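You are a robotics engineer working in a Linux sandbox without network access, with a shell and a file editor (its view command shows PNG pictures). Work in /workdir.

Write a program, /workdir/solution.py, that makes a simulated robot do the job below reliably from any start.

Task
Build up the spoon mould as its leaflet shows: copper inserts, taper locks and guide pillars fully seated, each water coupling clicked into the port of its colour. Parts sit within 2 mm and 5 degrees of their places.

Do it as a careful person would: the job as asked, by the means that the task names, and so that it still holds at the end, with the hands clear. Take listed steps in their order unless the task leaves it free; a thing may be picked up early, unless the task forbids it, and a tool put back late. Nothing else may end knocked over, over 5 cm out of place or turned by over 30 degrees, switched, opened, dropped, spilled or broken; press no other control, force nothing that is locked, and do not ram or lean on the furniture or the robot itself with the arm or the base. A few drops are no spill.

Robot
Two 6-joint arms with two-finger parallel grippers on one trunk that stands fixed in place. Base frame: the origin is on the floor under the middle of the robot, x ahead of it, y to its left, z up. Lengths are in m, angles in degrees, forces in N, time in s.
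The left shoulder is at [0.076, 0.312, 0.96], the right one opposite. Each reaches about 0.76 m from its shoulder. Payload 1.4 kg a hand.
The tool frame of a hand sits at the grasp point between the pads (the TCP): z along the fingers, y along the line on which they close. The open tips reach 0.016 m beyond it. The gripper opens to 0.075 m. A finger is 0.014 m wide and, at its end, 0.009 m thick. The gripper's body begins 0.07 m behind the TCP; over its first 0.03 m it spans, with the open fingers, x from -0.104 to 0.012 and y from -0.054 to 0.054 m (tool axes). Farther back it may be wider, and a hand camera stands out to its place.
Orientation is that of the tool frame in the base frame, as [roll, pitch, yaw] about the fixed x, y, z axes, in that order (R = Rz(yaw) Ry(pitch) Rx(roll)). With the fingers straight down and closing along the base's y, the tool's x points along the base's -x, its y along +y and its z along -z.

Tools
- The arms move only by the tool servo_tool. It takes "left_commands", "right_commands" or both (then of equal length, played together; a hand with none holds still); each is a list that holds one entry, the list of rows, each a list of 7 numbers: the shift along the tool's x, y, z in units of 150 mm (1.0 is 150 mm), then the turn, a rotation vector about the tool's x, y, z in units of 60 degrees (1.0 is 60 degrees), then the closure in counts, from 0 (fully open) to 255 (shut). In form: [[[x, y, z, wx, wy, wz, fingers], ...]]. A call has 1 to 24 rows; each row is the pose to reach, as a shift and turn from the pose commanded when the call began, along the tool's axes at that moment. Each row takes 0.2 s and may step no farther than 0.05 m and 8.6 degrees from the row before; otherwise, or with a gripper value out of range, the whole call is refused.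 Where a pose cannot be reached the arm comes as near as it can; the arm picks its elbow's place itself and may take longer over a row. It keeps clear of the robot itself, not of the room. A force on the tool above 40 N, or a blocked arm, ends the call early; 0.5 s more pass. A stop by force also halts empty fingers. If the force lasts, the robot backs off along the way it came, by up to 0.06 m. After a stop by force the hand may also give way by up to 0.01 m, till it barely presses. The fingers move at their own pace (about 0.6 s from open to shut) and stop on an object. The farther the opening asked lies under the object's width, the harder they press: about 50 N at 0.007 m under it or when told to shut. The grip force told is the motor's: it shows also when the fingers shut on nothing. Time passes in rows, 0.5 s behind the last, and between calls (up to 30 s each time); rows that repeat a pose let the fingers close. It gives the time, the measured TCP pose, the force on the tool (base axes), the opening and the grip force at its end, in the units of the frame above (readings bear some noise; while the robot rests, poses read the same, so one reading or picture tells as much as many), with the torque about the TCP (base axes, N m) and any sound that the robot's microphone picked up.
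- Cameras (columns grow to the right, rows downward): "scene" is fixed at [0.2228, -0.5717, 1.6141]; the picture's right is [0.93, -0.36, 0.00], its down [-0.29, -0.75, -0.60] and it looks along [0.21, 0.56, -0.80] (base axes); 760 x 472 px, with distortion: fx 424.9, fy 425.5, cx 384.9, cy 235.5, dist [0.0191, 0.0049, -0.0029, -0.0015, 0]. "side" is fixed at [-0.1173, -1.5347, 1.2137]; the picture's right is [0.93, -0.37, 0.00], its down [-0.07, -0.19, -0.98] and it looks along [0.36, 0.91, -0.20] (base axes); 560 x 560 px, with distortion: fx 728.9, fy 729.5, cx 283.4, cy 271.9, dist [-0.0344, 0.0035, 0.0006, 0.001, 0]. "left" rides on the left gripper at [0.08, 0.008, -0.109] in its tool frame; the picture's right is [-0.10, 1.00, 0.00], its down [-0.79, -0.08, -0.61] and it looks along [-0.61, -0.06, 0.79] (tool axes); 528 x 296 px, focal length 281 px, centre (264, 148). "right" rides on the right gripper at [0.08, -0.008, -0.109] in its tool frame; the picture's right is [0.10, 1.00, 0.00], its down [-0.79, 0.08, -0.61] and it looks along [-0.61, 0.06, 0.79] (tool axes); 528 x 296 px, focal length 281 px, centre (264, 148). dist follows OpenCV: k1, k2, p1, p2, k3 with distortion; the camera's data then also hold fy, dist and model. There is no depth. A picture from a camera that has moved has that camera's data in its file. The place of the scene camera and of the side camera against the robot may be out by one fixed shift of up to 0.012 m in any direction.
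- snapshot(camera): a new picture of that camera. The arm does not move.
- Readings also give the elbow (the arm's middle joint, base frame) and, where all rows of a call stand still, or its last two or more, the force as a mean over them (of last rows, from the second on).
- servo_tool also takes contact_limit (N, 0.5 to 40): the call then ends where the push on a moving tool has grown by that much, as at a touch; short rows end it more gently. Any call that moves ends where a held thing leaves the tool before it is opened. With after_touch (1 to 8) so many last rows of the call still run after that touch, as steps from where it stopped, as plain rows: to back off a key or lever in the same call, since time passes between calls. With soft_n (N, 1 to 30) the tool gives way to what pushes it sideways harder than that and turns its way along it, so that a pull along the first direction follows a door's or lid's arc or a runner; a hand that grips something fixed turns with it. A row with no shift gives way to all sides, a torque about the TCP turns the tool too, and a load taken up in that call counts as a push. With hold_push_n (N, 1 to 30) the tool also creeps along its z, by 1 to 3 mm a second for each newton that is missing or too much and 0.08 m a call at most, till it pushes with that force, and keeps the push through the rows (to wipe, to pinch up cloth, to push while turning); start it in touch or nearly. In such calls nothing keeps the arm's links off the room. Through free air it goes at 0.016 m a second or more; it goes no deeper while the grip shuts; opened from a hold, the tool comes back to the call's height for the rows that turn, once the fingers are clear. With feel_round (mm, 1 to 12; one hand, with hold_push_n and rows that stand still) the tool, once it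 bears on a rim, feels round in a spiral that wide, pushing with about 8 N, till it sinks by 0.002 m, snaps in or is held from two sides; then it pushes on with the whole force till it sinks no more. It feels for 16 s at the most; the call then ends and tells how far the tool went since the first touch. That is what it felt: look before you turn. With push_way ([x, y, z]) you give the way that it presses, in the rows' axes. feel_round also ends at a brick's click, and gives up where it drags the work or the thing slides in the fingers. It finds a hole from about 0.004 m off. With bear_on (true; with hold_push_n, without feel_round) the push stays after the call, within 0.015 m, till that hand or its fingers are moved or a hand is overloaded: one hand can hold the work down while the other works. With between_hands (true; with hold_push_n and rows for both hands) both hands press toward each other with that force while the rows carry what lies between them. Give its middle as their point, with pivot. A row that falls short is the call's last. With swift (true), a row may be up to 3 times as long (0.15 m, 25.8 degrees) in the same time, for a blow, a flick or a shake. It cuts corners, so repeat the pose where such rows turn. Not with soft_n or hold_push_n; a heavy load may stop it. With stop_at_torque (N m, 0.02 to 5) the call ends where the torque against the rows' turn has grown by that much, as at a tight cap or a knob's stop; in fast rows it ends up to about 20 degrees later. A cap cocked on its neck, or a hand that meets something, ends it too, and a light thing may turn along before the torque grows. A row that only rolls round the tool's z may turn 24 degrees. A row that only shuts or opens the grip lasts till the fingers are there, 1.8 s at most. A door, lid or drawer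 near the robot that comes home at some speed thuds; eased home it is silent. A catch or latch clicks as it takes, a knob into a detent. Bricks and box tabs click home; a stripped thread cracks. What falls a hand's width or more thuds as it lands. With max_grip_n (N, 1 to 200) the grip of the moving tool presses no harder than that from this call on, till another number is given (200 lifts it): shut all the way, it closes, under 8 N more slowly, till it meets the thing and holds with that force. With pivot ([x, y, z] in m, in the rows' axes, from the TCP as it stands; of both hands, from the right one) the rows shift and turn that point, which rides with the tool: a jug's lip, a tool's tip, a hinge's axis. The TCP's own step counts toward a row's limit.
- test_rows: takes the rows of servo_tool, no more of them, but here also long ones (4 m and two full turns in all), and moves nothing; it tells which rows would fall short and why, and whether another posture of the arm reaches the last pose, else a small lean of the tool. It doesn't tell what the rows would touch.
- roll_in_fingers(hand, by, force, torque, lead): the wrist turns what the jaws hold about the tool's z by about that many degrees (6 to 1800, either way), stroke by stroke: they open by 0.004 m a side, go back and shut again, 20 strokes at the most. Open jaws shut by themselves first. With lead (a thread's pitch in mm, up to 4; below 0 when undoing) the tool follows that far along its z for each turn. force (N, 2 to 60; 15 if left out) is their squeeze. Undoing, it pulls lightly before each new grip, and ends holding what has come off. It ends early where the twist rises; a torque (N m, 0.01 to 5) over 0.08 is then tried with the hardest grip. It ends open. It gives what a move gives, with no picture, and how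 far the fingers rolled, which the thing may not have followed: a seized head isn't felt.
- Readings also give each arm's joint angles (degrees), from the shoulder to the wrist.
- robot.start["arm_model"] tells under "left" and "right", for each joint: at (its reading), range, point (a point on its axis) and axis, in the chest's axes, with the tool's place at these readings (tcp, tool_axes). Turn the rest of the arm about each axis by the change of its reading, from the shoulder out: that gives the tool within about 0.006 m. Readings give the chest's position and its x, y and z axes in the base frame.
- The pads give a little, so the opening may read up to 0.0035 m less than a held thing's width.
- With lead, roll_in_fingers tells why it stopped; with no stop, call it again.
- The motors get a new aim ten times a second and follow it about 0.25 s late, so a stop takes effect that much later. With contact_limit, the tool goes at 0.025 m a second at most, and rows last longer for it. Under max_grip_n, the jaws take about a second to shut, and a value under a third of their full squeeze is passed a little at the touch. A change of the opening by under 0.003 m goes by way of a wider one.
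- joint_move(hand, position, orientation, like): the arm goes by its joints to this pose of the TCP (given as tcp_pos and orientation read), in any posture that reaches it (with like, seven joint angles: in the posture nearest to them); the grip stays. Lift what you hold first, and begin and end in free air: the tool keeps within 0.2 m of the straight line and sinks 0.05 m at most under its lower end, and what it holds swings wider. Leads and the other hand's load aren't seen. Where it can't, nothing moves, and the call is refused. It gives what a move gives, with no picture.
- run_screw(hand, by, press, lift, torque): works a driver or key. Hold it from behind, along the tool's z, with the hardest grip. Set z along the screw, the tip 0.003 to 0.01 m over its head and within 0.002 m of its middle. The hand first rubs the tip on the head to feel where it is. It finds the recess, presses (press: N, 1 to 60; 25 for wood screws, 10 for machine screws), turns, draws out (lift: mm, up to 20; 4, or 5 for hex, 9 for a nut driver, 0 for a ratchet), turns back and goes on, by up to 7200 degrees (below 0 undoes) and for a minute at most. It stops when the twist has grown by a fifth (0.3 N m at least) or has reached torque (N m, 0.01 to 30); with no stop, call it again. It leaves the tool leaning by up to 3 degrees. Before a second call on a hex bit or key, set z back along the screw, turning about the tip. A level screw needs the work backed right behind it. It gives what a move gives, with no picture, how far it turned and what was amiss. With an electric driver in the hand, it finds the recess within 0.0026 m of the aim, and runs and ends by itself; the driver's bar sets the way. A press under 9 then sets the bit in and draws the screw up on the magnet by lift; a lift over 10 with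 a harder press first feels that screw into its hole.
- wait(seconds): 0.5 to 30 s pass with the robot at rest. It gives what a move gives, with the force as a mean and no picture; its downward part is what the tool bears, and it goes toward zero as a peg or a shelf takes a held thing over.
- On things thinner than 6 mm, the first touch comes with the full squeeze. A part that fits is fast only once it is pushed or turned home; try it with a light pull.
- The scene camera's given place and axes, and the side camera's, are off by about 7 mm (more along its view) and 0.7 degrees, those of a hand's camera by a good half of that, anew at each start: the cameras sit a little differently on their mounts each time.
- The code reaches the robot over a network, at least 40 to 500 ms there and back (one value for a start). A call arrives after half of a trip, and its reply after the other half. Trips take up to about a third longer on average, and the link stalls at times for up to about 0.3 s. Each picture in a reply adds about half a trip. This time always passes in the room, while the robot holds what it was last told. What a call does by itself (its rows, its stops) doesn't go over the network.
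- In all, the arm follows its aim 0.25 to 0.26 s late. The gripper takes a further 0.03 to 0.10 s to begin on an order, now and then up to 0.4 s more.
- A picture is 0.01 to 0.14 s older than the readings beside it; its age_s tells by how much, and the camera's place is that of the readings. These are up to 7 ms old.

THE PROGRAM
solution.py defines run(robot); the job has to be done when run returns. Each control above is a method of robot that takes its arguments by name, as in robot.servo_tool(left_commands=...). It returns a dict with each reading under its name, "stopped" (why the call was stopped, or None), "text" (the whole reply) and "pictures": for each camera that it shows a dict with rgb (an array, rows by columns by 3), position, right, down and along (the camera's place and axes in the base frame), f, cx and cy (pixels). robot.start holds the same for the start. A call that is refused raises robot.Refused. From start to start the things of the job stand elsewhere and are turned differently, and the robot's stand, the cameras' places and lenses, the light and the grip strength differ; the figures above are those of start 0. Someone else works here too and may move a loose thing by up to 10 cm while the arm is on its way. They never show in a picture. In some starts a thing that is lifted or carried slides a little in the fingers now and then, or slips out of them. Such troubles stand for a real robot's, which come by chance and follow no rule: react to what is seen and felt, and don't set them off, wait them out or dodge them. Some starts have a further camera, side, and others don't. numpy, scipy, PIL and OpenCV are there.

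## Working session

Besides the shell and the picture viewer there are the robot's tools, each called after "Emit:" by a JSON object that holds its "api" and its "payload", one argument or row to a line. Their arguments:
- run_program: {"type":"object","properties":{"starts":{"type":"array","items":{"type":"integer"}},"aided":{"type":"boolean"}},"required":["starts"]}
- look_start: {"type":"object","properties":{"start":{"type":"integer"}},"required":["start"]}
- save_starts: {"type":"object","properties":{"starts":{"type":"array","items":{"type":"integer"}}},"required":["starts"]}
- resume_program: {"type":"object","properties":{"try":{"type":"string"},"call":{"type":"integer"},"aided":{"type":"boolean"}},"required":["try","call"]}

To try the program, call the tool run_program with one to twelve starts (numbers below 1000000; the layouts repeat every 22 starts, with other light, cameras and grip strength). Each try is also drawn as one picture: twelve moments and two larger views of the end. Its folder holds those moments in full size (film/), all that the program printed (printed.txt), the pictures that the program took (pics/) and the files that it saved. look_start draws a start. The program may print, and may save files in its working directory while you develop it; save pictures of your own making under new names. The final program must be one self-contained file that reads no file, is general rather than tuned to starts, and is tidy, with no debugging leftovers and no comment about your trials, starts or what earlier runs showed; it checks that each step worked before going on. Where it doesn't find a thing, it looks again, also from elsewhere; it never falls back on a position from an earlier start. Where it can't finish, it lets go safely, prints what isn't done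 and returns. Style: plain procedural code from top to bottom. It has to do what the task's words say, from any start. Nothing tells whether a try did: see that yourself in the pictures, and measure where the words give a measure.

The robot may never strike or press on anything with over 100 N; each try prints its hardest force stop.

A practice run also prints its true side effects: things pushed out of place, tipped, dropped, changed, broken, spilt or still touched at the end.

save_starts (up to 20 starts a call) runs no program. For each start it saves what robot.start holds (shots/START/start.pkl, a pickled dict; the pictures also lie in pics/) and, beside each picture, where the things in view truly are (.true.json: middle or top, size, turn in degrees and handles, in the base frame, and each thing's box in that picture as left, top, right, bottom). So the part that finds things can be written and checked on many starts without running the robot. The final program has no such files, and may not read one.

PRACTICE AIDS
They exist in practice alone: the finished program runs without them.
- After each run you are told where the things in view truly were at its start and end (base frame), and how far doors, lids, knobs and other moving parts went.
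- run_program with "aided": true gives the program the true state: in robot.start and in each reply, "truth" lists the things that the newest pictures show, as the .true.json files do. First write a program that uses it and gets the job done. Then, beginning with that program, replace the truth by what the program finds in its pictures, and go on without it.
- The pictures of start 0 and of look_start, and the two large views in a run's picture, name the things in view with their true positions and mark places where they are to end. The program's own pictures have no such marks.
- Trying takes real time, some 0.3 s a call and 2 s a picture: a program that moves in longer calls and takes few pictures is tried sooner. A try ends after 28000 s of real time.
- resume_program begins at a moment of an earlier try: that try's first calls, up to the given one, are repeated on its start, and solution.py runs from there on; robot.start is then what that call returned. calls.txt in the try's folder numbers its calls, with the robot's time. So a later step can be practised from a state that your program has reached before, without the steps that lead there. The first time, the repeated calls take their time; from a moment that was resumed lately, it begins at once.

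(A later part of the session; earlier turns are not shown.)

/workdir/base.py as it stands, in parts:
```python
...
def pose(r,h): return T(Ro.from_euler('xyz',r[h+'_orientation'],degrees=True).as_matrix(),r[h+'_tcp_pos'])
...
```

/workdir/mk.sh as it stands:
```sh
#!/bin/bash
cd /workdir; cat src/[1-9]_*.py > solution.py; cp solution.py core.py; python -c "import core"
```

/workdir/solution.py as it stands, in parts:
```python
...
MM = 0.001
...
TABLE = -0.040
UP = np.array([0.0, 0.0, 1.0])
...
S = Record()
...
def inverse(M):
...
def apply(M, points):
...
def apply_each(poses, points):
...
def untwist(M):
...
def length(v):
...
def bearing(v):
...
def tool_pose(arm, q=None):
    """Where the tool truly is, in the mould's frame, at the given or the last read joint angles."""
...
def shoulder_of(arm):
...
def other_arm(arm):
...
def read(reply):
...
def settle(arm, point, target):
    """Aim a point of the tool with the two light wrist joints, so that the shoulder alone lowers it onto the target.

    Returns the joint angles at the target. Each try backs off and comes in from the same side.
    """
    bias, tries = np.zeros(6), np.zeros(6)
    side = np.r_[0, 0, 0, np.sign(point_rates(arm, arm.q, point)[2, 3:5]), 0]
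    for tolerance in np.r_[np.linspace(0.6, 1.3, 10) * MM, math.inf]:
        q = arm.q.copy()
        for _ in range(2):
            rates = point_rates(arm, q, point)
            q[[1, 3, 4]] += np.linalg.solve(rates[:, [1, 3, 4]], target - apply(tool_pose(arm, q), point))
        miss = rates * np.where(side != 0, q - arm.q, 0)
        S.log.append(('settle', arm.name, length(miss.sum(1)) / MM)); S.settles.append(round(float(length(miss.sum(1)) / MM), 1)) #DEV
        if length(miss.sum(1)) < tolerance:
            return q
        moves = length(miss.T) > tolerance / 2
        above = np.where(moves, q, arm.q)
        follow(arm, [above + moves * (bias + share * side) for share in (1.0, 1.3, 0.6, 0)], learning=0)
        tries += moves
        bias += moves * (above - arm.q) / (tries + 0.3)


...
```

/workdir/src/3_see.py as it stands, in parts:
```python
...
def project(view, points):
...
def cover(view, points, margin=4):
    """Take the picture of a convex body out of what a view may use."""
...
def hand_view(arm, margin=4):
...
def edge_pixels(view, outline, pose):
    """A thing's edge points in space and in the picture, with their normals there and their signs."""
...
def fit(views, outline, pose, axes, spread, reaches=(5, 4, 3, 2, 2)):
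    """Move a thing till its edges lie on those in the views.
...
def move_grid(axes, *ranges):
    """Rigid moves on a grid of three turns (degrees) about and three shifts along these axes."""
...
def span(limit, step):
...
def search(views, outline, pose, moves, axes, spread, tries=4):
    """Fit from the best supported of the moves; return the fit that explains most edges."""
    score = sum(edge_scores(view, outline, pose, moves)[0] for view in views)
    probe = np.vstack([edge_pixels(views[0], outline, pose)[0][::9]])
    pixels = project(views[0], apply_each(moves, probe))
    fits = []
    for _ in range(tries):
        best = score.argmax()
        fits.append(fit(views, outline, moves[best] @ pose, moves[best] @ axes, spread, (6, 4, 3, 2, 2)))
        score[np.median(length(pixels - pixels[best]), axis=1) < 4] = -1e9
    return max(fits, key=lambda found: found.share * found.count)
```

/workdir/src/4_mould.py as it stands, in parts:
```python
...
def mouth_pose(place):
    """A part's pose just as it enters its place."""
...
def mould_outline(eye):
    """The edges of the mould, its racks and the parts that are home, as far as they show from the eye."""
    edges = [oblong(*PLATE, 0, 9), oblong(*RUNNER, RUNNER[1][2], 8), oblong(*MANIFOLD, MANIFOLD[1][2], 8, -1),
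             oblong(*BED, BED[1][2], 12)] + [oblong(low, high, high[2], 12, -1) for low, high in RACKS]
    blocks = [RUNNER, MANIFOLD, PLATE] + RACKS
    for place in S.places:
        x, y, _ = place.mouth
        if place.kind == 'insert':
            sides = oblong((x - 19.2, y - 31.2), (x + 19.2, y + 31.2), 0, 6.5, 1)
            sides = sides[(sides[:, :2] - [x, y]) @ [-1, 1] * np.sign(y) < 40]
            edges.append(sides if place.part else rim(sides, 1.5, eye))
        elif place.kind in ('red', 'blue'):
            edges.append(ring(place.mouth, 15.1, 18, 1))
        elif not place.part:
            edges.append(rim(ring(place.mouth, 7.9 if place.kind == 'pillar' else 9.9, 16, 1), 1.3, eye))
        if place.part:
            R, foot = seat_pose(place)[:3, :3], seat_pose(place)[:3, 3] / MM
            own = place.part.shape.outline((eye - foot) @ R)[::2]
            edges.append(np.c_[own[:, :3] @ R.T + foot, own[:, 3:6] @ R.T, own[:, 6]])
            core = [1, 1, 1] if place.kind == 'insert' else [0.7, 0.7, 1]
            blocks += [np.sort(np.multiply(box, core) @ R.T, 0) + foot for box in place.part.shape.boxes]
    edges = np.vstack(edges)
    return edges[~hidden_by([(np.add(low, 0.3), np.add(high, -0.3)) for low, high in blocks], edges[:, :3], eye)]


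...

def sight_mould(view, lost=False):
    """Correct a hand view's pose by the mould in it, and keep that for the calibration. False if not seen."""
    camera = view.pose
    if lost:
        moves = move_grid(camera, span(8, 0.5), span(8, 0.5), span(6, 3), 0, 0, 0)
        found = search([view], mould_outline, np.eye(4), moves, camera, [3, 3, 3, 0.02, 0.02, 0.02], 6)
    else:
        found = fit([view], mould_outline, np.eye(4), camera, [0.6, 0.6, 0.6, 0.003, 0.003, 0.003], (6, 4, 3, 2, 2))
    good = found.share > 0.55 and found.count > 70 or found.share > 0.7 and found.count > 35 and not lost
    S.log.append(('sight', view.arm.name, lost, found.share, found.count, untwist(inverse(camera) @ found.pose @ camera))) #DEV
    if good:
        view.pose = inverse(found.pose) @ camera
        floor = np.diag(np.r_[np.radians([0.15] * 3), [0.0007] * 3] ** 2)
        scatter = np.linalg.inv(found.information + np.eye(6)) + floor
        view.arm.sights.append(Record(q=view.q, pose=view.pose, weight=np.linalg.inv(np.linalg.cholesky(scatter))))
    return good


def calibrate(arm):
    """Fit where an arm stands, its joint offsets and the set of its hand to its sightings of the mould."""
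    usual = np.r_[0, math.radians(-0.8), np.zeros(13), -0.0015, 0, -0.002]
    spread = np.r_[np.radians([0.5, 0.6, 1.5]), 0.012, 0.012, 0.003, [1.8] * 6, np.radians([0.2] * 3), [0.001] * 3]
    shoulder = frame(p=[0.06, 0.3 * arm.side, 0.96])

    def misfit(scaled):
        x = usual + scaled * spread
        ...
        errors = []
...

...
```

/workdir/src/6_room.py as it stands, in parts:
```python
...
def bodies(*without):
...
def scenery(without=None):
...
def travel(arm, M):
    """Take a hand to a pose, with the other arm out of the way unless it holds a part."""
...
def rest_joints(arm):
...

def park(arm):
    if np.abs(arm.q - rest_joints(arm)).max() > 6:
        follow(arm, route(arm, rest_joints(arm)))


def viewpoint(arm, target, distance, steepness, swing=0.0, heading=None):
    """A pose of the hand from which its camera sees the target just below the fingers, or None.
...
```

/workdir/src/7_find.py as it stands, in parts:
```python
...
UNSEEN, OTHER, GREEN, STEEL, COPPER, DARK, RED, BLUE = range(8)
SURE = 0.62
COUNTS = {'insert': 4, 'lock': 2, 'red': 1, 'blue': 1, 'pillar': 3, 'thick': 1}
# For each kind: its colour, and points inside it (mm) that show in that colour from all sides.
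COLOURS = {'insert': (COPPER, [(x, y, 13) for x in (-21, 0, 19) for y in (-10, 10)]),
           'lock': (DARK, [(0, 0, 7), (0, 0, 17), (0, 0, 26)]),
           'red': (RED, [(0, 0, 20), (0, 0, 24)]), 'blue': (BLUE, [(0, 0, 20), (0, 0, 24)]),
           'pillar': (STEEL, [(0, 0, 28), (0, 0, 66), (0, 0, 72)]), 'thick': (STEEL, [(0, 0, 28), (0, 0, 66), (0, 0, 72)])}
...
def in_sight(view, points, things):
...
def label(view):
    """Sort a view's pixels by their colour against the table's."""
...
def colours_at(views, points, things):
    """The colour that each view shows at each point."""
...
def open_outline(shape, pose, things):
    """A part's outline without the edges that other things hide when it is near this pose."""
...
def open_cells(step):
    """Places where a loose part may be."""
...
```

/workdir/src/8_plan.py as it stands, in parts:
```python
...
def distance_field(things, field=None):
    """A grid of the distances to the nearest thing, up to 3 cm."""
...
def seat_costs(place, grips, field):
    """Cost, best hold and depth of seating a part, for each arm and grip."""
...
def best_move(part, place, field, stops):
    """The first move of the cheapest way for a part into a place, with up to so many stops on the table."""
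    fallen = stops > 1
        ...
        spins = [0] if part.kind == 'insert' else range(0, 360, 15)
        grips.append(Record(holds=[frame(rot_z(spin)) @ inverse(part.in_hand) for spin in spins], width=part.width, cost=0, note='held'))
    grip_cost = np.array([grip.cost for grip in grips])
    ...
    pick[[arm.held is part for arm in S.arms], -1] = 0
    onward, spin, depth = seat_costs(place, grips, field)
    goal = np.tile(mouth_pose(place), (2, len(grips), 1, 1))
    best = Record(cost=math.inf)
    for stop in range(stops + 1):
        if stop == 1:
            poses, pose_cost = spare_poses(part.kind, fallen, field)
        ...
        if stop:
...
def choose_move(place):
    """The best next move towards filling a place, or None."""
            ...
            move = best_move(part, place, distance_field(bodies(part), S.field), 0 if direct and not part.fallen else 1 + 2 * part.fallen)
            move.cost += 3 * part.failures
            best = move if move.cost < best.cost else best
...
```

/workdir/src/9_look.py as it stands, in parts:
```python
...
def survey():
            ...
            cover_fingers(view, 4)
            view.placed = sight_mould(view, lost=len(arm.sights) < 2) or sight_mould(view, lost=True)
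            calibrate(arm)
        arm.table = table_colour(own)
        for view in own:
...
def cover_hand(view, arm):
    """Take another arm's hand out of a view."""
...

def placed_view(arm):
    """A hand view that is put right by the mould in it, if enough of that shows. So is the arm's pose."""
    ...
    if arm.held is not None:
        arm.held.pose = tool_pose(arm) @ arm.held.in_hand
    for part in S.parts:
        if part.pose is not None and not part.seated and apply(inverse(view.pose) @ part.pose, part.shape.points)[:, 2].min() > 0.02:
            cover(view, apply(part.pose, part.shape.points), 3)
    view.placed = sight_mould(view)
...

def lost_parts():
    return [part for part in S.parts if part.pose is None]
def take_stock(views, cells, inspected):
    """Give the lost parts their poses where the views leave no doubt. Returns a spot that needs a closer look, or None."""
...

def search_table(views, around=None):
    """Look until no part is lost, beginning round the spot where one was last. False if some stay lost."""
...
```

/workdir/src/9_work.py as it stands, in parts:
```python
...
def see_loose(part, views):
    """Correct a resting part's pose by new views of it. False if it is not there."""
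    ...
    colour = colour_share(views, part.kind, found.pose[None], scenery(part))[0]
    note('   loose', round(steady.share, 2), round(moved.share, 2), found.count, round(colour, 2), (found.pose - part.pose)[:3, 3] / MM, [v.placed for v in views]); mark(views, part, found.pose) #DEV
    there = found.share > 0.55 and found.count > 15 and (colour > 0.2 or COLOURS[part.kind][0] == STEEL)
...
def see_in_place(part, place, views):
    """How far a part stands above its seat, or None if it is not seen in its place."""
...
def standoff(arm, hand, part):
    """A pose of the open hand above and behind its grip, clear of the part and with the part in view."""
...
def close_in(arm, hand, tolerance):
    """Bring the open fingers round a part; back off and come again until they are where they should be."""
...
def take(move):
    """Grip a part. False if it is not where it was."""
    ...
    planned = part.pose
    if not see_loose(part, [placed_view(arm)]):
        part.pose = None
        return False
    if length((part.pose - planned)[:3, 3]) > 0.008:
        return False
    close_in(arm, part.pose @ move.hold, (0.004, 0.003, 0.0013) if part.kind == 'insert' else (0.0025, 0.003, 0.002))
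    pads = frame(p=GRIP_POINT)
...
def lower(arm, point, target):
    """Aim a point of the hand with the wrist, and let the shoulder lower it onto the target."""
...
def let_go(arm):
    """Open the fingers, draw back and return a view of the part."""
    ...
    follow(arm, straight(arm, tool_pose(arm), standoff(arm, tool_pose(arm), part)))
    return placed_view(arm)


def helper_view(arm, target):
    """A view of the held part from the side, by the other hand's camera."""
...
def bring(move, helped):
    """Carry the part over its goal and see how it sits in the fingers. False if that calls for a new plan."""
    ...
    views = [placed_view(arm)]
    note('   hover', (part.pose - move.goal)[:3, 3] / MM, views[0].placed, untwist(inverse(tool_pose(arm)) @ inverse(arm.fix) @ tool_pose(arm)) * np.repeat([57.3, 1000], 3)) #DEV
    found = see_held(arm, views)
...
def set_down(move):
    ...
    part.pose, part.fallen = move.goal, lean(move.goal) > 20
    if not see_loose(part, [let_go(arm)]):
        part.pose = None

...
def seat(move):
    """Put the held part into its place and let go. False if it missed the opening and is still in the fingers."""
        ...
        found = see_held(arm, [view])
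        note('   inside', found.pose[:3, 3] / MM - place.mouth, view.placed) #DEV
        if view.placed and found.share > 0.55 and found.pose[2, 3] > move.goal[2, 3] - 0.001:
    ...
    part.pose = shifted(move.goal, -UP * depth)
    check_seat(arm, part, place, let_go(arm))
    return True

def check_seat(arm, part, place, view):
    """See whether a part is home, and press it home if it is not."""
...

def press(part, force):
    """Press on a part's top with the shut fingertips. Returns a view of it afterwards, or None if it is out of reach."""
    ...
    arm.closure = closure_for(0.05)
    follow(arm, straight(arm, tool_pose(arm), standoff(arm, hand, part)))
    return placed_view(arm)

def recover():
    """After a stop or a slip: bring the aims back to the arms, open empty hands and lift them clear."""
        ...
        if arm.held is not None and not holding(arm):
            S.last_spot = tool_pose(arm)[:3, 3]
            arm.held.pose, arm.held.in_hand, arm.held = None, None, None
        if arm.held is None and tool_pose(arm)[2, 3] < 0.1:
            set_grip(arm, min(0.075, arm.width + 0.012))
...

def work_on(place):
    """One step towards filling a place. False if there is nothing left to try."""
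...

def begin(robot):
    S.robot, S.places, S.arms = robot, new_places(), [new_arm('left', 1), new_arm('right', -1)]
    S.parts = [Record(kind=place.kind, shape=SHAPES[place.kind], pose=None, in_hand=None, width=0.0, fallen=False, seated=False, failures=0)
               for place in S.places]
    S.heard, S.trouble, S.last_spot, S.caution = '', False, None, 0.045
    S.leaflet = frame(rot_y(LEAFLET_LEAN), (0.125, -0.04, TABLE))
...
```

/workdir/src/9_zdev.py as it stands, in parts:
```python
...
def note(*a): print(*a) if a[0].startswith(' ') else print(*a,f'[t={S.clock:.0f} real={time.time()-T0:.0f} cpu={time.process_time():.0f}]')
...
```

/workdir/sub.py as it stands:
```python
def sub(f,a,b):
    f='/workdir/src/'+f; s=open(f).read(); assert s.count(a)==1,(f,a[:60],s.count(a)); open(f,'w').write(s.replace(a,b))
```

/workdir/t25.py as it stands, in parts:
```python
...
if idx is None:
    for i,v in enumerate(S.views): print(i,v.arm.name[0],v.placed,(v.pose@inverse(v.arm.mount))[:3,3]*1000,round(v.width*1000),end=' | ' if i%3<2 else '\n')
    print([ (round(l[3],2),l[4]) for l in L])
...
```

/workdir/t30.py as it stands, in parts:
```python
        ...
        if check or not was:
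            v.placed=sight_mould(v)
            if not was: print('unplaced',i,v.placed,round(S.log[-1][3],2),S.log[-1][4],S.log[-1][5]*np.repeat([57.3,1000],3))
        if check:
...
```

View /workdir/v/a.png

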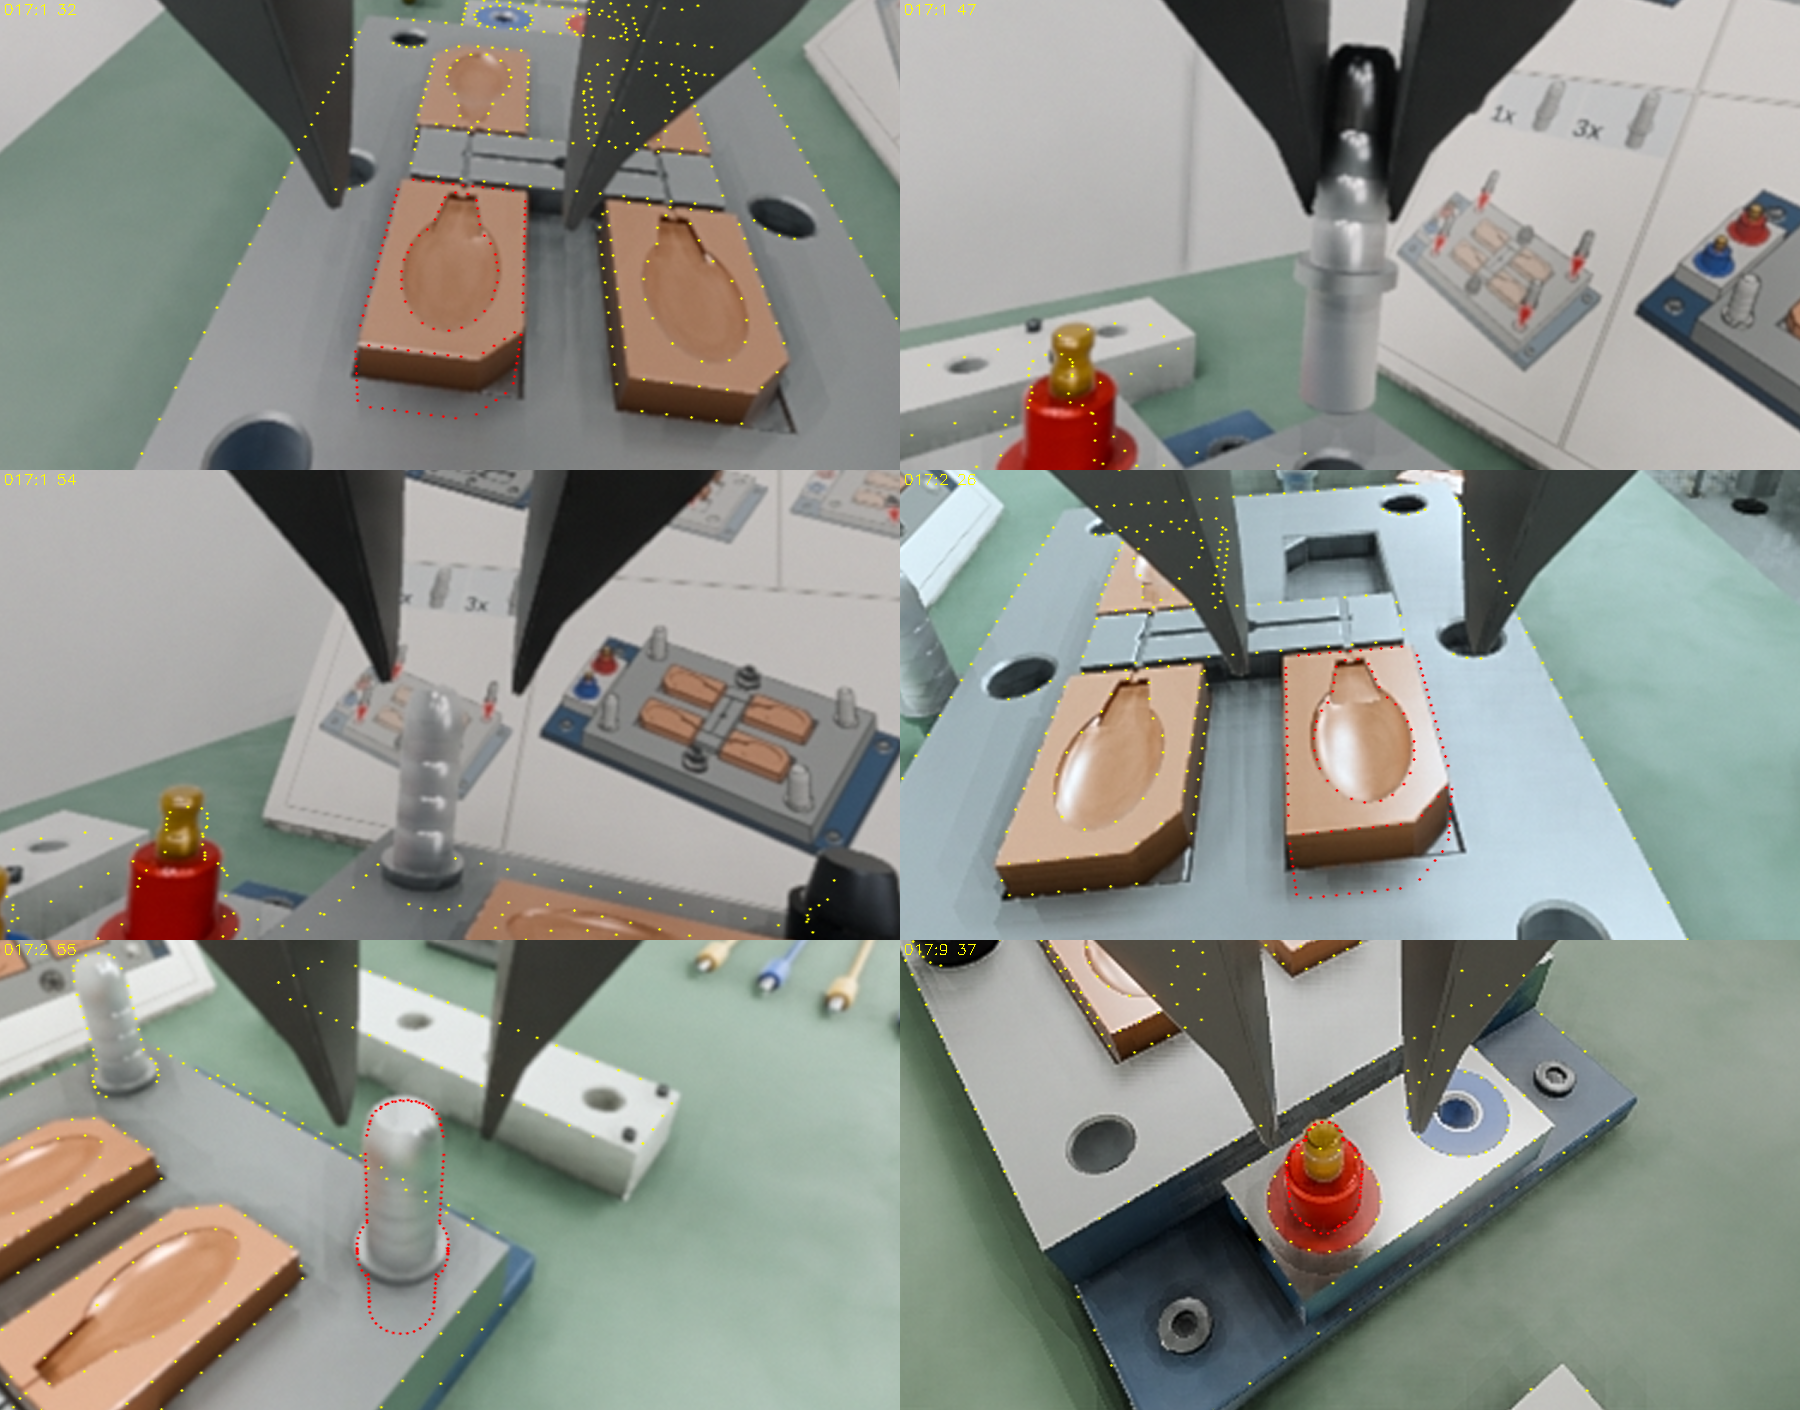

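```bash
cd /workdir; python - <<'E'
from sub import sub
def between(f,a,b,new):
    s=open('src/'+f).read();i=s.index(a);j=s.index(b,i) if b else len(s);open('src/'+f,'w').write(s[:i]+new+s[j:])
between('4_mould.py','def sight_mould','def calibrate','''def sight_mould(view, doubts):
    """Correct a hand view's pose by the mould in it, searching ever wider (degrees). Returns the fit, or None."""
    for doubt in doubts:
        moves = move_grid(view.pose, span(doubt, 0.5), span(doubt, 0.5), span(0.7 * doubt, 3), 0, 0, 0)
        spread = np.repeat([1, 0.005], 3) * (0.6 if doubt < 4 else 3)
        found = search([view], mould_outline, np.eye(4), moves, view.pose, spread, min(6, len(moves)))
        S.log.append(('sight', view.arm.name, doubt, found.share, found.count, untwist(inverse(view.pose) @ found.pose @ view.pose))) #DEV
        if found.share > 0.6 and found.count > 70 or found.share > 0.72 and found.count > 35 and doubt < 4:
            view.pose = inverse(found.pose) @ view.pose
            return found
    return None


def keep_sighting(view, found):
    floor = np.diag(np.r_[np.radians([0.15] * 3), [0.0007] * 3] ** 2)
    scatter = np.linalg.inv(found.information + np.eye(6)) + floor
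    view.arm.sights.append(Record(q=view.q, pose=view.pose, weight=np.linalg.inv(np.linalg.cholesky(scatter))))
    calibrate(view.arm)


''')
sub('3_see.py',"    probe = np.vstack([edge_pixels(views[0], outline, pose)[0][::9]])\n    pixels = project(views[0], apply_each(moves, probe))\n","    probe = np.vstack([edge_pixels(views[0], outline, pose)[0][::9], axes[:3, 3] + 0.1 * axes[:3, 2]])\n    pixels = project(views[0], apply_each(moves, probe))\n")
sub('9_look.py',"""            view.placed = sight_mould(view, lost=len(arm.sights) < 2) or sight_mould(view, lost=True)
            calibrate(arm)
""","""            view.placed = sight_mould(view, (8,) if len(arm.sights) < 2 else (0, 8))
            if view.placed:
                keep_sighting(view, view.placed)
""")
between('9_look.py','def placed_view','def lost_parts','''def loose_parts():
    return [part for part in S.parts if part.pose is not None and not part.seated and part.in_hand is None]


def lose(part):
    part.last_spot, part.pose, part.in_hand, part.seated = part.pose[:3, 3], None, None, False


def notice_gaps(view, without):
    """Count the parts as lost that this view should show and does not."""
    for part in loose_parts():
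        (colour, probes), things = COLOURS[part.kind], scenery(part)
        shown = colours_at([view], apply(part.pose, np.array(probes) * MM), things)[0]
        if part is not without and UNSEEN not in shown and colour not in shown and length((part.pose - view.pose)[:3, 3]) < 0.45:
            found = fit([view], open_outline(part.shape, part.pose, things), part.pose, part.pose, [0.3, 0.3, 1, 0.003, 0.003, 0.002])
            note('   gap?', part.kind, part.pose[:2, 3] / MM, shown, round(found.share, 2), found.count) #DEV
            if found.share < 0.35 and found.count > 30:
                lose(part)


def placed_view(arm, subject=None):
    """A hand view that is put right by the mould in it, if enough of that shows. So is the arm's pose."""
    view = hand_view(arm)
    cover_hand(view, other_arm(arm))
    free = view.free.copy()
    if arm.held is not None:
        arm.held.pose = tool_pose(arm) @ arm.held.in_hand
    for part in S.parts:
        if part.pose is not None and not part.seated and apply(inverse(view.pose) @ part.pose, part.shape.points)[:, 2].min() > 0.02:
            cover(view, apply(part.pose, part.shape.points), 3)
    view.placed = sight_mould(view, (0, 3))
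    view.edges, view.sighted, view.state = edge_pixels(view, mould_outline, np.eye(4))[1], S.log[-1], pickle.dumps([(p.pose, p.seated, p.in_hand) for p in S.parts]) #DEV
    view.free = free
    if view.placed:
        arm.fix = view.pose @ inverse(tool_pose(arm) @ arm.mount) @ arm.fix
    label(view)
    notice_gaps(view, subject)
    return view


def look_at(target, distance, steepness, swings, subject=None):
    """Views of a spot by the nearer arm, or by the one that is at work if it is not much farther."""
    arm, views = min(S.arms, key=lambda one: length(shoulder_of(one) - target) + 0.15 * parked(one)), []
    for swing in swings:
        arm.closure = 0
        M = viewpoint(arm, target, distance, steepness, swing)
        if M is not None:
            travel(arm, M)
            views.append(placed_view(arm, subject))
    return views


''')
sub('6_room.py','''def park(arm):
    if np.abs(arm.q - rest_joints(arm)).max() > 6:''','''def parked(arm):
    return np.abs(arm.q - rest_joints(arm)).max() < 6


def park(arm):
    if not parked(arm):''')
between('9_look.py','def search_table','',"""def search_table(views):
    \"\"\"Look until no part is lost, beginning round the spot where one was last.\"\"\"
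    inspected, visited, spots = [], [], open_cells(0.04)
    cells = open_cells(0.003)
    for turn_number in range(10):
        around = lost_parts()[0].last_spot
        near = cells[:, 2] == TABLE if around is None else length(cells[:, :2] - around[:2]) < 0.125 + 0.06 * turn_number
        doubt = take_stock(views, cells[near], inspected) if views else None
        if not lost_parts():
            return
        if doubt is not None:
            inspected.append(doubt)
            views = views + look_at(doubt, 0.2, 50, (-30, 30))
            continue
        seen = sum(in_sight(view, spots + UP * 0.012, scenery()) * 1.0 for view in views) + np.zeros(len(spots))
        seen += sum(3 * (length(spots - spot) < 0.08) for spot in visited) + (0 if around is None else length(spots - around) / 0.06)
        visited.append(spots[seen.argmin()])
        views = views + look_at(visited[-1], 0.34, 65, (-20, 20))


""")
# planner: no place = just set it down
sub('8_plan.py','''    """The first move of the cheapest way for a part into a place, with up to so many stops on the table."""''','''    """The first move of the cheapest way for a part into a place, or without one just out of the way.

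    It may take up to so many stops on the table.
    """''')
sub('8_plan.py',"""    onward, spin, depth = seat_costs(place, grips, field)
    goal = np.tile(mouth_pose(place), (2, len(grips), 1, 1))
    best = Record(cost=math.inf)
    for stop in range(stops + 1):
""","""    pick += np.random.default_rng(part.takes).uniform(0, 1.5, pick.shape) * min(part.takes, 3) * (part.in_hand is None)
    onward, spin, depth = seat_costs(place, grips, field) if place else np.zeros((3, 2, len(grips)))
    goal = np.tile(mouth_pose(place) if place else np.eye(4), (2, len(grips), 1, 1))
    best = Record(cost=math.inf)
    for stop in range(0 if place else 1, stops + 1):
""")
sub('8_plan.py',"move.cost += 3 * part.failures","move.cost += part.takes")
sub('8_plan.py',"cost=0, note='held'))","cost=0))\n        grips[-1].note = 'held' #DEV")
sub('9_work.py',"""    if not see_loose(part, [placed_view(arm)]):
        part.pose = None
        return False""","""    if not see_loose(part, [placed_view(arm, part)]):
        lose(part)
        return False""")
sub('9_work.py',"    close_in(arm, part.pose @ move.hold,","    part.takes += 1\n    close_in(arm, part.pose @ move.hold,")
sub('9_work.py',"    return placed_view(arm)\n\n\ndef helper_view","    return placed_view(arm, part)\n\n\ndef helper_view")
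sub('9_work.py',"""    if not see_loose(part, [let_go(arm)]):
        part.pose = None""","""    part.takes -= 1
    if not see_loose(part, [let_go(arm)]):
        lose(part)""")
between('9_work.py','def check_seat','def press','''def check_seat(part, place, view):
    """See whether a part is home, and press it home if it is not."""
    coupling = part.kind in ('red', 'blue')
    for force in (10, 18, 28, 0):
        views = [view] if view and view.placed else []
        level = views and abs(bearing([length((view.pose - part.pose)[:2, 3]), view.pose[2, 3] - 0.02])) < 38
        height = see_in_place(part, place, views) if level else None
        for swing in (-20, 30):
            if height is None or height > 0.0012:
                views += look_at(place.mouth * MM + UP * 0.01, 0.2, 28, [swing], part)
                height = see_in_place(part, place, views) if views else None
        if height is None:
            lose(part)
            return
        if height < 0.0015 and (not coupling or 'snap' in S.heard or force < 20):
            part.seated, place.part = True, part
            return
        view = press(part, force) if force else None


''')
sub('9_work.py',"check_seat(arm, part, place, let_go(arm))","check_seat(part, place, let_go(arm))")
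sub('9_work.py',"    placed_view(arm)\n    lower(arm, tip, top)","    placed_view(arm, part)\n    lower(arm, tip, top)")
sub('9_work.py',"standoff(arm, hand, part)))\n    return placed_view(arm)","standoff(arm, hand, part)))\n    return placed_view(arm, part)")
sub('9_work.py',"""            S.last_spot = tool_pose(arm)[:3, 3]
            arm.held.pose, arm.held.in_hand, arm.held = None, None, None
""","""            arm.held.pose = tool_pose(arm) @ arm.held.in_hand
            lose(arm.held)
            arm.held = None
""")
between('9_work.py','def work_on','def begin','''def carry_out(move):
    arm, part = move.arm, move.part
    note('MOVE', part.kind, part.pose[:2, 3] / MM, '->', move.goal[:2, 3] / MM, arm.name, round(move.cost, 1), move.note) #DEV
    if (arm.held or take(move)) and bring(move, move.place is not None and move.place.misses > 0):
        seat(move) if move.place else set_down(move)


def held_parts():
    return [arm.held for arm in S.arms if arm.held]


def attempt(step, *arguments):
    """Do a step, after getting clear if the last one went wrong. Returns what it returns, or None if it goes wrong."""
    try:
        if S.trouble:
            recover()
        S.trouble = False
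        return step(*arguments)
    except (RuntimeError, S.robot.Refused) as trouble:
        print('Trying again:', trouble)
        S.trouble = True
        return None


def work_on(place):
    """One step towards filling a place. True if it is filled or nothing is left to try."""
    if lost_parts() and not held_parts():
        search_table([])
    move = choose_move(place)
    if move is not None:
        carry_out(move)
    return move is None or place.part is not None


def empty_hands():
    """One step towards setting a held part down on the table. True once the hands are empty."""
    for part in held_parts():
        move = best_move(part, None, distance_field(bodies(part), S.field), 2)
        if move.cost < math.inf:
            carry_out(move)
    return not held_parts()


def repeat(step, times, *arguments):
    return any(attempt(step, *arguments) for _ in range(times))


def fill(place):
    repeat(work_on, 16, place)
    repeat(empty_hands, 4)


def inspect():
    """Look the mould over from both sides, and see to any part that is not home."""
    views = [view for y in (0.07, -0.07) for view in look_at(np.array([0, y, 0.01]), 0.26, 30, (-25, 25))]
    for place in [place for place in S.places if place.part]:
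        part = place.part
        height = see_in_place(part, place, views)
        if height is None or height > 0.0015:
            part.seated, place.part, S.heard = False, None, 'snap'
            check_seat(part, place, None)
    return True


def clear_hands():
    for arm in S.arms:
        park(arm)
    return True


''')
sub('9_work.py',"fallen=False, seated=False, failures=0)\n","fallen=False, seated=False,\n                      takes=0, last_spot=None)")
sub('9_work.py',"S.heard, S.trouble, S.last_spot, S.caution = '', False, None, 0.045","S.heard, S.trouble, S.caution = '', False, 0.045")
sub('9_work.py',"""    for place in S.places:
        fill(place)
    for arm in S.arms:
        park(arm)
""","""    for _ in range(2):
        for place in S.places:
            if place.part is None:
                fill(place)
        repeat(inspect, 2)
        if all(place.part for place in S.places):
            break
    repeat(clear_hands, 3)
""")
sub('9_zdev.py',"failures=0","takes=0,last_spot=None")
sub('7_find.py',"COUNTS = {'insert': 4, 'lock': 2, 'red': 1, 'blue': 1, 'pillar': 3, 'thick': 1}\n","")
E
sed -i "s/\[v.placed for v in views\]/[bool(v.placed) for v in views]/; s/views\[0\].placed, untwist/bool(views[0].placed), untwist/; s/place.mouth, view.placed) #DEV/place.mouth, bool(view.placed)) #DEV/" src/9_work.py; sed -i "s/v.arm.name\[0\],v.placed/v.arm.name[0],bool(v.placed)/" t25.py; ./mk.sh; grep -n "takes=0" -B2 -A2 src/9_work.py; python -m pyflakes solution.py 2>&1 | head; sed -i 's/sight_mould(v)/sight_mould(v,(0,3))/; s/i,v.placed,round/i,bool(v.placed),round/' t30.py; python t30.py | grep unplaced | head -20
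```

```text
365-    S.robot, S.places, S.arms = robot, new_places(), [new_arm('left', 1), new_arm('right', -1)]
366-    S.parts = [Record(kind=place.kind, shape=SHAPES[place.kind], pose=None, in_hand=None, width=0.0, fallen=False, seated=False,
367:                      takes=0, last_spot=None)               for place in S.places]
368-    S.heard, S.trouble, S.caution = '', False, 0.045
369-    S.leaflet = frame(rot_y(LEAFLET_LEAN), (0.125, -0.04, TABLE))
python3.13: No module named pyflakes
unplaced 33 False 0.71 13 [-0.67  0.17  0.01 -1.12  0.56  0.91]
unplaced 36 False 1.0 8 [-0.53  0.44  0.14 -0.33 -1.2   2.16]
unplaced 39 True 0.95 43 [-0.04  0.06  0.19  0.13  1.35  1.41]
unplaced 42 False 0.97 32 [-0.01  0.12  0.01 -1.32  2.19  0.15]
unplaced 45 True 0.8 69 [ 0.15  0.1   0.31 -0.11  0.46  0.06]
unplaced 46 True 0.95 41 [-0.98  0.23  0.48 -0.72  0.39  2.49]
unplaced 47 True 0.82 99 [-1.07 -1.05  0.13  1.33  1.19  6.23]
unplaced 48 True 0.92 45 [-1.21  0.67  0.26  0.88  0.71  1.24]
unplaced 49 True 0.92 37 [-1.51  0.6  -0.37 -0.31  0.52  2.16]
unplaced 51 False 1.0 12 [-1.13  0.3  -0.04  0.06  0.99 -0.38]
unplaced 52 True 0.92 58 [-0.93  0.25  0.3   1.17  0.65  1.5 ]
unplaced 53 True 0.82 40 [-1.5   0.36  0.   -0.21  0.91  0.92]
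unplaced 54 True 0.89 130 [-0.72  0.28  0.53  1.27  1.67  1.37]
unplaced 58 True 0.97 38 [-0.22  0.    0.17  1.73 -0.12  0.18]
unplaced 59 True 0.82 88 [-0.81  0.29  0.75  1.2   0.41 -0.17]
unplaced 60 True 0.88 70 [-0.57  0.13  0.11  2.01  1.08  1.43]
unplaced 61 True 0.88 107 [-0.89  0.19  0.43  0.95  2.17  0.39]
unplaced 62 True 0.9 67 [-0.42 -0.08  0.17  0.3   1.13  1.45]
unplaced 63 True 0.89 104 [-0.62  0.13  0.22  1.5   1.58  0.61]
unplaced 64 True 0.87 165 [-0.39 -0.13 -0.15  0.24  1.28  1.32]
```

```bash
cd /workdir; python - <<'E'
from sub import sub
sub('9_work.py',"last_spot=None)               for place","last_spot=None) for place")
E
./mk.sh; cat > chk.py <<'E'
import ast,builtins,sys
src=open(sys.argv[1] if len(sys.argv)>1 else 'solution.py').read();t=ast.parse(src)
top=set(dir(builtins))
for n in t.body:
    for x in ([n] if isinstance(n,ast.FunctionDef) else ast.walk(n)):
        if isinstance(x,ast.FunctionDef): top.add(x.name)
        elif isinstance(x,ast.Name) and isinstance(x.ctx,ast.Store): top.add(x.id)
        elif isinstance(x,ast.alias): top.add((x.asname or x.name).split('.')[0])
used=set()
for n in t.body:
    loc={x.id for x in ast.walk(n) if isinstance(x,ast.Name) and isinstance(x.ctx,ast.Store)}|{x.arg for x in ast.walk(n) if isinstance(x,ast.arg)}|{x.name for x in ast.walk(n) if isinstance(x,(ast.FunctionDef,ast.ExceptHandler))}|{x.name for x in ast.walk(n) if isinstance(x,ast.alias)}
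    loads={x.id for x in ast.walk(n) if isinstance(x,ast.Name) and isinstance(x.ctx,ast.Load)}
    used|=loads
    for x in loads-loc-top: print('undefined',x,n.lineno)
    if isinstance(n,ast.FunctionDef):
        for x in loc-loads-{n.name,'_'}: print('unused local',x,n.name)
        for x in (loc&top)-{n.name}-set(dir(builtins)):
            if any(isinstance(c,ast.Call) and isinstance(c.func,ast.Name) and c.func.id==x for c in ast.walk(n)): print('shadowed call',x,n.name)
print('unused',top-set(dir(builtins))-used)
E
python chk.py
```

```text
unused local eye finger_outline
unused local k true_parts
unused local None run
unused {'wrap', 'true_parts', 'sys', 'restore'}
```

Emit:
{"api": "run_program", "payload": {
  "starts": [110,113,114,115,116,117,118,120,121,122,123,124]
}}

```text
start 110: the program ran to its end; ended at 759 s after 327 calls; force stops 0; side effects: none; picture: runs/018_start110/film.png
truly, at the start (base frame, m): cavity insert middle [0.721, 0.311, 0.752], turned 8.0 degrees; cavity insert middle [0.422, 0.098, 0.752], turned 101.0 degrees; cavity insert middle [0.421, -0.011, 0.752], turned 151.0 degrees; cavity insert middle [0.51, -0.257, 0.752], turned 62.0 degrees; guide pillar middle [0.379, -0.101, 0.778], turned -5.0 degrees; guide pillar middle [0.416, -0.16, 0.778], turned -19.0 degrees; guide pillar middle [0.45, -0.098, 0.778], turned -113.0 degrees; thick guide pillar middle [0.633, -0.253, 0.778], turned 47.0 degrees; taper lock middle [0.506, 0.264, 0.757], turned 145.0 degrees; taper lock middle [0.424, 0.268, 0.757], turned 79.0 degrees; blue water coupling middle [0.476, 0.203, 0.763], turned -105.0 degrees; red water coupling middle [0.657, 0.236, 0.763], turned -169.0 degrees; blue hose plug middle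 [0.396, -0.388, 0.747], turned 180.0 degrees; yellow hose plug middle [0.436, -0.388, 0.747], turned 180.0 degrees; blue hose plug middle [0.476, -0.388, 0.747], turned 180.0 degrees; yellow hose plug middle [0.516, -0.388, 0.747], turned 180.0 degrees
truly, at the end (base frame, m): cavity insert middle [0.544, 0.003, 0.779], turned -90.0 degrees; cavity insert middle [0.606, 0.097, 0.779], turned 90.0 degrees; cavity insert middle [0.606, 0.003, 0.779], turned -90.0 degrees; cavity insert middle [0.544, 0.097, 0.779], turned 90.0 degrees; guide pillar middle [0.509, 0.152, 0.792], turned -110.0 degrees; guide pillar middle [0.641, -0.052, 0.792], turned -54.0 degrees; guide pillar middle [0.641, 0.152, 0.792], turned -131.0 degrees; thick guide pillar middle [0.509, -0.052, 0.792], turned 78.0 degrees; taper lock middle [0.503, 0.05, 0.786], turned 85.0 degrees; taper lock middle [0.647, 0.05, 0.786], turned 18.0 degrees; blue water coupling middle [0.551, 0.198, 0.783], turned -14.0 degrees; red water coupling middle [0.599, 0.198, 0.783], turned 157.0 degrees; blue hose plug middle [0.396, -0.388, 0.747], turned 180.0 degrees; yellow hose plug middle [0.436, -0.388, 0.747], turned 180.0 degrees; blue hose plug middle [0.476, -0.388, 0.747], turned 180.0 degrees; yellow hose plug middle [0.516, -0.388, 0.747], turned 180.0 degrees
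The mould is built up.
END [t=759 real=1947 cpu=155]

start 113: the simulator could not run this start; take another

start 114: the simulator could not run this start; take another

start 115: the program ran to its end; ended at 1558 s after 620 calls; force stops 0; side effects: none; picture: runs/018_start115/film.png
truly, at the start (base frame, m): cavity insert middle [0.64, 0.09, 0.752], turned -80.0 degrees; cavity insert middle [0.347, 0.11, 0.752], turned -56.0 degrees; cavity insert middle [0.387, -0.141, 0.752], turned 132.0 degrees; cavity insert middle [0.359, -0.003, 0.752], turned 36.0 degrees; guide pillar middle [0.648, 0.008, 0.778], turned 109.0 degrees; guide pillar middle [0.594, -0.06, 0.778], turned -4.0 degrees; guide pillar middle [0.501, -0.228, 0.778], turned 82.0 degrees; thick guide pillar middle [0.648, -0.195, 0.778], turned -140.0 degrees; taper lock middle [0.422, 0.368, 0.757], turned 23.0 degrees; taper lock middle [0.335, 0.204, 0.757], turned -65.0 degrees; blue water coupling middle [0.386, 0.289, 0.763], turned 117.0 degrees; red water coupling middle [0.488, 0.316, 0.763], turned -70.0 degrees; blue hose plug middle [0.346, -0.338, 0.747], turned 180.0 degrees; yellow hose plug middle [0.386, -0.338, 0.747], turned 180.0 degrees; blue hose plug middle [0.426, -0.338, 0.747], turned 180.0 degrees; yellow hose plug middle [0.466, -0.338, 0.747], turned 180.0 degrees
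truly, at the end (base frame, m): cavity insert middle [0.64, 0.09, 0.752], turned -80.0 degrees; cavity insert middle [0.494, 0.147, 0.779], turned 90.0 degrees; cavity insert middle [0.556, 0.053, 0.779], turned -91.0 degrees; cavity insert middle [0.556, 0.147, 0.779], turned 90.0 degrees; guide pillar middle [0.459, 0.202, 0.792], turned 125.0 degrees; guide pillar middle [0.591, 0.202, 0.792], turned -49.0 degrees; guide pillar middle [0.591, -0.002, 0.792], turned 172.0 degrees; thick guide pillar middle [0.459, -0.002, 0.792], turned 175.0 degrees; taper lock middle [0.597, 0.1, 0.786], turned -22.0 degrees; taper lock middle [0.453, 0.1, 0.786], turned -110.0 degrees; blue water coupling middle [0.501, 0.248, 0.783], turned -139.0 degrees; red water coupling middle [0.549, 0.248, 0.783], turned -71.0 degrees; blue hose plug middle [0.346, -0.338, 0.747], turned 180.0 degrees; yellow hose plug middle [0.386, -0.338, 0.747], turned 180.0 degrees; blue hose plug middle [0.426, -0.338, 0.747], turned 180.0 degrees; yellow hose plug middle [0.466, -0.338, 0.747], turned 180.0 degrees
Not done: insert
END [t=1558 real=2988 cpu=427]

start 116: the simulator could not run this start; take another

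start 117: the program ran to its end; ended at 3601 s after 906 calls; force stops 0; side effects: none; picture: runs/018_start117/film.png
truly, at the start (base frame, m): cavity insert middle [0.416, 0.199, 0.752], turned -167.0 degrees; cavity insert middle [0.364, 0.003, 0.752], turned -116.0 degrees; cavity insert middle [0.349, 0.107, 0.752], turned 70.0 degrees; cavity insert middle [0.355, -0.125, 0.752], turned -54.0 degrees; guide pillar middle [0.628, -0.005, 0.778], turned -119.0 degrees; guide pillar middle [0.365, -0.211, 0.778], turned -111.0 degrees; guide pillar middle [0.389, -0.038, 0.75], turned -95.0 degrees; thick guide pillar middle [0.742, -0.27, 0.778], turned -59.0 degrees; taper lock middle [0.37, 0.261, 0.757], turned -142.0 degrees; taper lock middle [0.552, 0.288, 0.757], turned 35.0 degrees; blue water coupling middle [0.548, 0.197, 0.755], turned 143.0 degrees; red water coupling middle [0.631, 0.195, 0.763], turned 0.0 degrees
truly, at the end (base frame, m): cavity insert middle [0.556, -0.047, 0.779], turned -90.0 degrees; cavity insert middle [0.494, -0.047, 0.779], turned -90.0 degrees; cavity insert middle [0.494, 0.047, 0.779], turned 90.0 degrees; cavity insert middle [0.556, 0.047, 0.779], turned 90.0 degrees; guide pillar middle [0.591, -0.102, 0.792], turned -164.0 degrees; guide pillar middle [0.591, 0.102, 0.792], turned -95.0 degrees; guide pillar middle [0.388, -0.039, 0.75], turned -93.0 degrees; thick guide pillar middle [0.459, -0.102, 0.792], turned -103.0 degrees; taper lock middle [0.522, 0.198, 0.754], turned -66.0 degrees; taper lock middle [0.597, 0.0, 0.786], turned 99.0 degrees; blue water coupling middle [0.559, 0.197, 0.755], turned 168.0 degrees; red water coupling middle [0.549, 0.148, 0.783], turned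 -64.0 degrees; blue hose plug middle [0.346, -0.438, 0.747], turned 180.0 degrees; yellow hose plug middle [0.386, -0.438, 0.747], turned 180.0 degrees; blue hose plug middle [0.426, -0.438, 0.747], turned 180.0 degrees; yellow hose plug middle [0.466, -0.438, 0.747], turned 180.0 degrees
Trying again: the left arm was stopped: stopped in row 9 (left hand): the held thing left the tool; the commanded pose is now the measured one
Not done: lock, blue, pillar
END [t=3600 real=5870 cpu=1549]

start 118: the simulator could not run this start; take another

start 120: the program ran to its end; ended at 747 s after 356 calls; force stops 0; side effects: none; picture: runs/018_start120/film.png
truly, at the start (base frame, m): cavity insert middle [0.451, 0.003, 0.752], turned -102.0 degrees; cavity insert middle [0.373, 0.277, 0.752], turned 55.0 degrees; cavity insert middle [0.526, -0.262, 0.752], turned 60.0 degrees; cavity insert middle [0.418, -0.124, 0.752], turned 62.0 degrees; guide pillar middle [0.723, -0.197, 0.778], turned 50.0 degrees; guide pillar middle [0.704, -0.153, 0.778], turned 96.0 degrees; guide pillar middle [0.459, -0.259, 0.778], turned -76.0 degrees; thick guide pillar middle [0.689, -0.097, 0.778], turned 20.0 degrees; taper lock middle [0.523, 0.341, 0.757], turned 114.0 degrees; taper lock middle [0.436, 0.207, 0.757], turned -14.0 degrees; blue water coupling middle [0.689, 0.047, 0.763], turned -138.0 degrees; red water coupling middle [0.487, 0.283, 0.763], turned 139.0 degrees; blue hose plug middle [0.396, -0.388, 0.747], turned 180.0 degrees; yellow hose plug middle [0.436, -0.388, 0.747], turned 180.0 degrees; blue hose plug middle [0.476, -0.388, 0.747], turned 180.0 degrees; yellow hose plug middle [0.516, -0.388, 0.747], turned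 180.0 degrees
truly, at the end (base frame, m): cavity insert middle [0.606, 0.003, 0.779], turned -90.0 degrees; cavity insert middle [0.544, 0.097, 0.779], turned 90.0 degrees; cavity insert middle [0.544, 0.003, 0.779], turned -90.0 degrees; cavity insert middle [0.606, 0.097, 0.779], turned 90.0 degrees; guide pillar middle [0.509, 0.152, 0.792], turned 59.0 degrees; guide pillar middle [0.641, -0.052, 0.792], turned 95.0 degrees; guide pillar middle [0.641, 0.152, 0.792], turned -68.0 degrees; thick guide pillar middle [0.509, -0.052, 0.792], turned -26.0 degrees; taper lock middle [0.503, 0.05, 0.786], turned 83.0 degrees; taper lock middle [0.647, 0.05, 0.786], turned 0.0 degrees; blue water coupling middle [0.689, 0.047, 0.763], turned -138.0 degrees; red water coupling middle [0.599, 0.198, 0.783], turned 94.0 degrees; blue hose plug middle [0.396, -0.388, 0.747], turned 180.0 degrees; yellow hose plug middle [0.436, -0.388, 0.747], turned 180.0 degrees; blue hose plug middle [0.476, -0.388, 0.747], turned 180.0 degrees; yellow hose plug middle [0.516, -0.388, 0.747], turned 180.0 degrees
Not done: blue
END [t=747 real=2006 cpu=173]

start 121: the simulator could not run this start; take another

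start 122: the simulator could not run this start; take another

start 123: the simulator could not run this start; take another

start 124: the simulator could not run this start; take another
```

```bash
cd /workdir; free -m; cat /sys/fs/cgroup/memory.max /sys/fs/cgroup/memory.peak /sys/fs/cgroup/memory.events 2>/dev/null; df -h /workdir | tail -1; for d in runs/018_*; do echo $d $(ls $d | tr '\n' ' ') "|" $(ls $d/pics 2>/dev/null| wc -l) $(grep "t=" $d/log.txt | tail -1 | cut -c1-150); done
```

```text
               total        used        free      shared  buff/cache   available
Mem:            3987         369        3550          13         306        3617
Swap:              0           0           0
/dev/vda        252G  3.3G   78G   4% /
runs/018_start110 S.pkl S0.pkl calls.txt film film.png log.txt pics printed.txt solution.py | 148 END [t=759 real=1947 cpu=155]
runs/018_start113 S0.pkl log.txt pics printed.txt solution.py | 110 MOVE pillar [-143.9 -145.4] -> [ 66. 102.] left 0.5 (0, (40, 45), 0.0, 0.5) [t=396 real=620 cpu=60]
runs/018_start114 S0.pkl log.txt pics printed.txt solution.py | 116 leaflet (array([ 0. , 0.1, -0. ]), 178) mould [0.6 0. 0.8] [8, 7] [t=68 real=124 cpu=15]
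runs/018_start115 S.pkl S0.pkl calls.txt film film.png log.txt pics printed.txt solution.py | 466 END [t=1558 real=2988 cpu=427]
runs/018_start116 log.txt pics printed.txt solution.py | 50 leaflet (array([-1. , 0.2, 0. ]), 235) mould [0.6 0. 0.8] [8, 6] [t=67 real=105 cpu=16]
runs/018_start117 S.pkl S0.pkl calls.txt film film.png log.txt pics printed.txt solution.py | 662 END [t=3600 real=5870 cpu=1549]
runs/018_start118 S0.pkl log.txt pics printed.txt solution.py | 192 MOVE blue [-103.3 263.1] -> [-24. 147.8] left 1.9 (0, (15, 23.5), 0.0, 1.9) [t=534 real=1388 cpu=112]
runs/018_start120 S.pkl S0.pkl calls.txt film film.png log.txt pics printed.txt solution.py | 154 END [t=747 real=2006 cpu=173]
runs/018_start121 log.txt pics printed.txt solution.py | 46 leaflet (array([-3. , 0.1, 0. ]), 114) mould [0.5 0. 0.8] [8, 2] [t=61 real=102 cpu=18]
runs/018_start122 log.txt pics printed.txt solution.py | 54 leaflet (array([-2. , 0.1, 0. ]), 173) mould [0.5 0. 0.8] [8, 7] [t=68 real=97 cpu=14]
runs/018_start123 S0.pkl log.txt pics printed.txt solution.py | 150 MOVE lock [116.3 -12.4] -> [-72. -0.] left 12.9 (0, (40, 30), 6.4, 0.5) [t=513 real=1406 cpu=135]
runs/018_start124 S0.pkl log.txt pics printed.txt solution.py | 150 MOVE insert [-25.6 -45.6] -> [-190. -175.] right 4.0 (1, 'held', 0.0, 4.0) [t=581 real=1431 cpu=117]
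```

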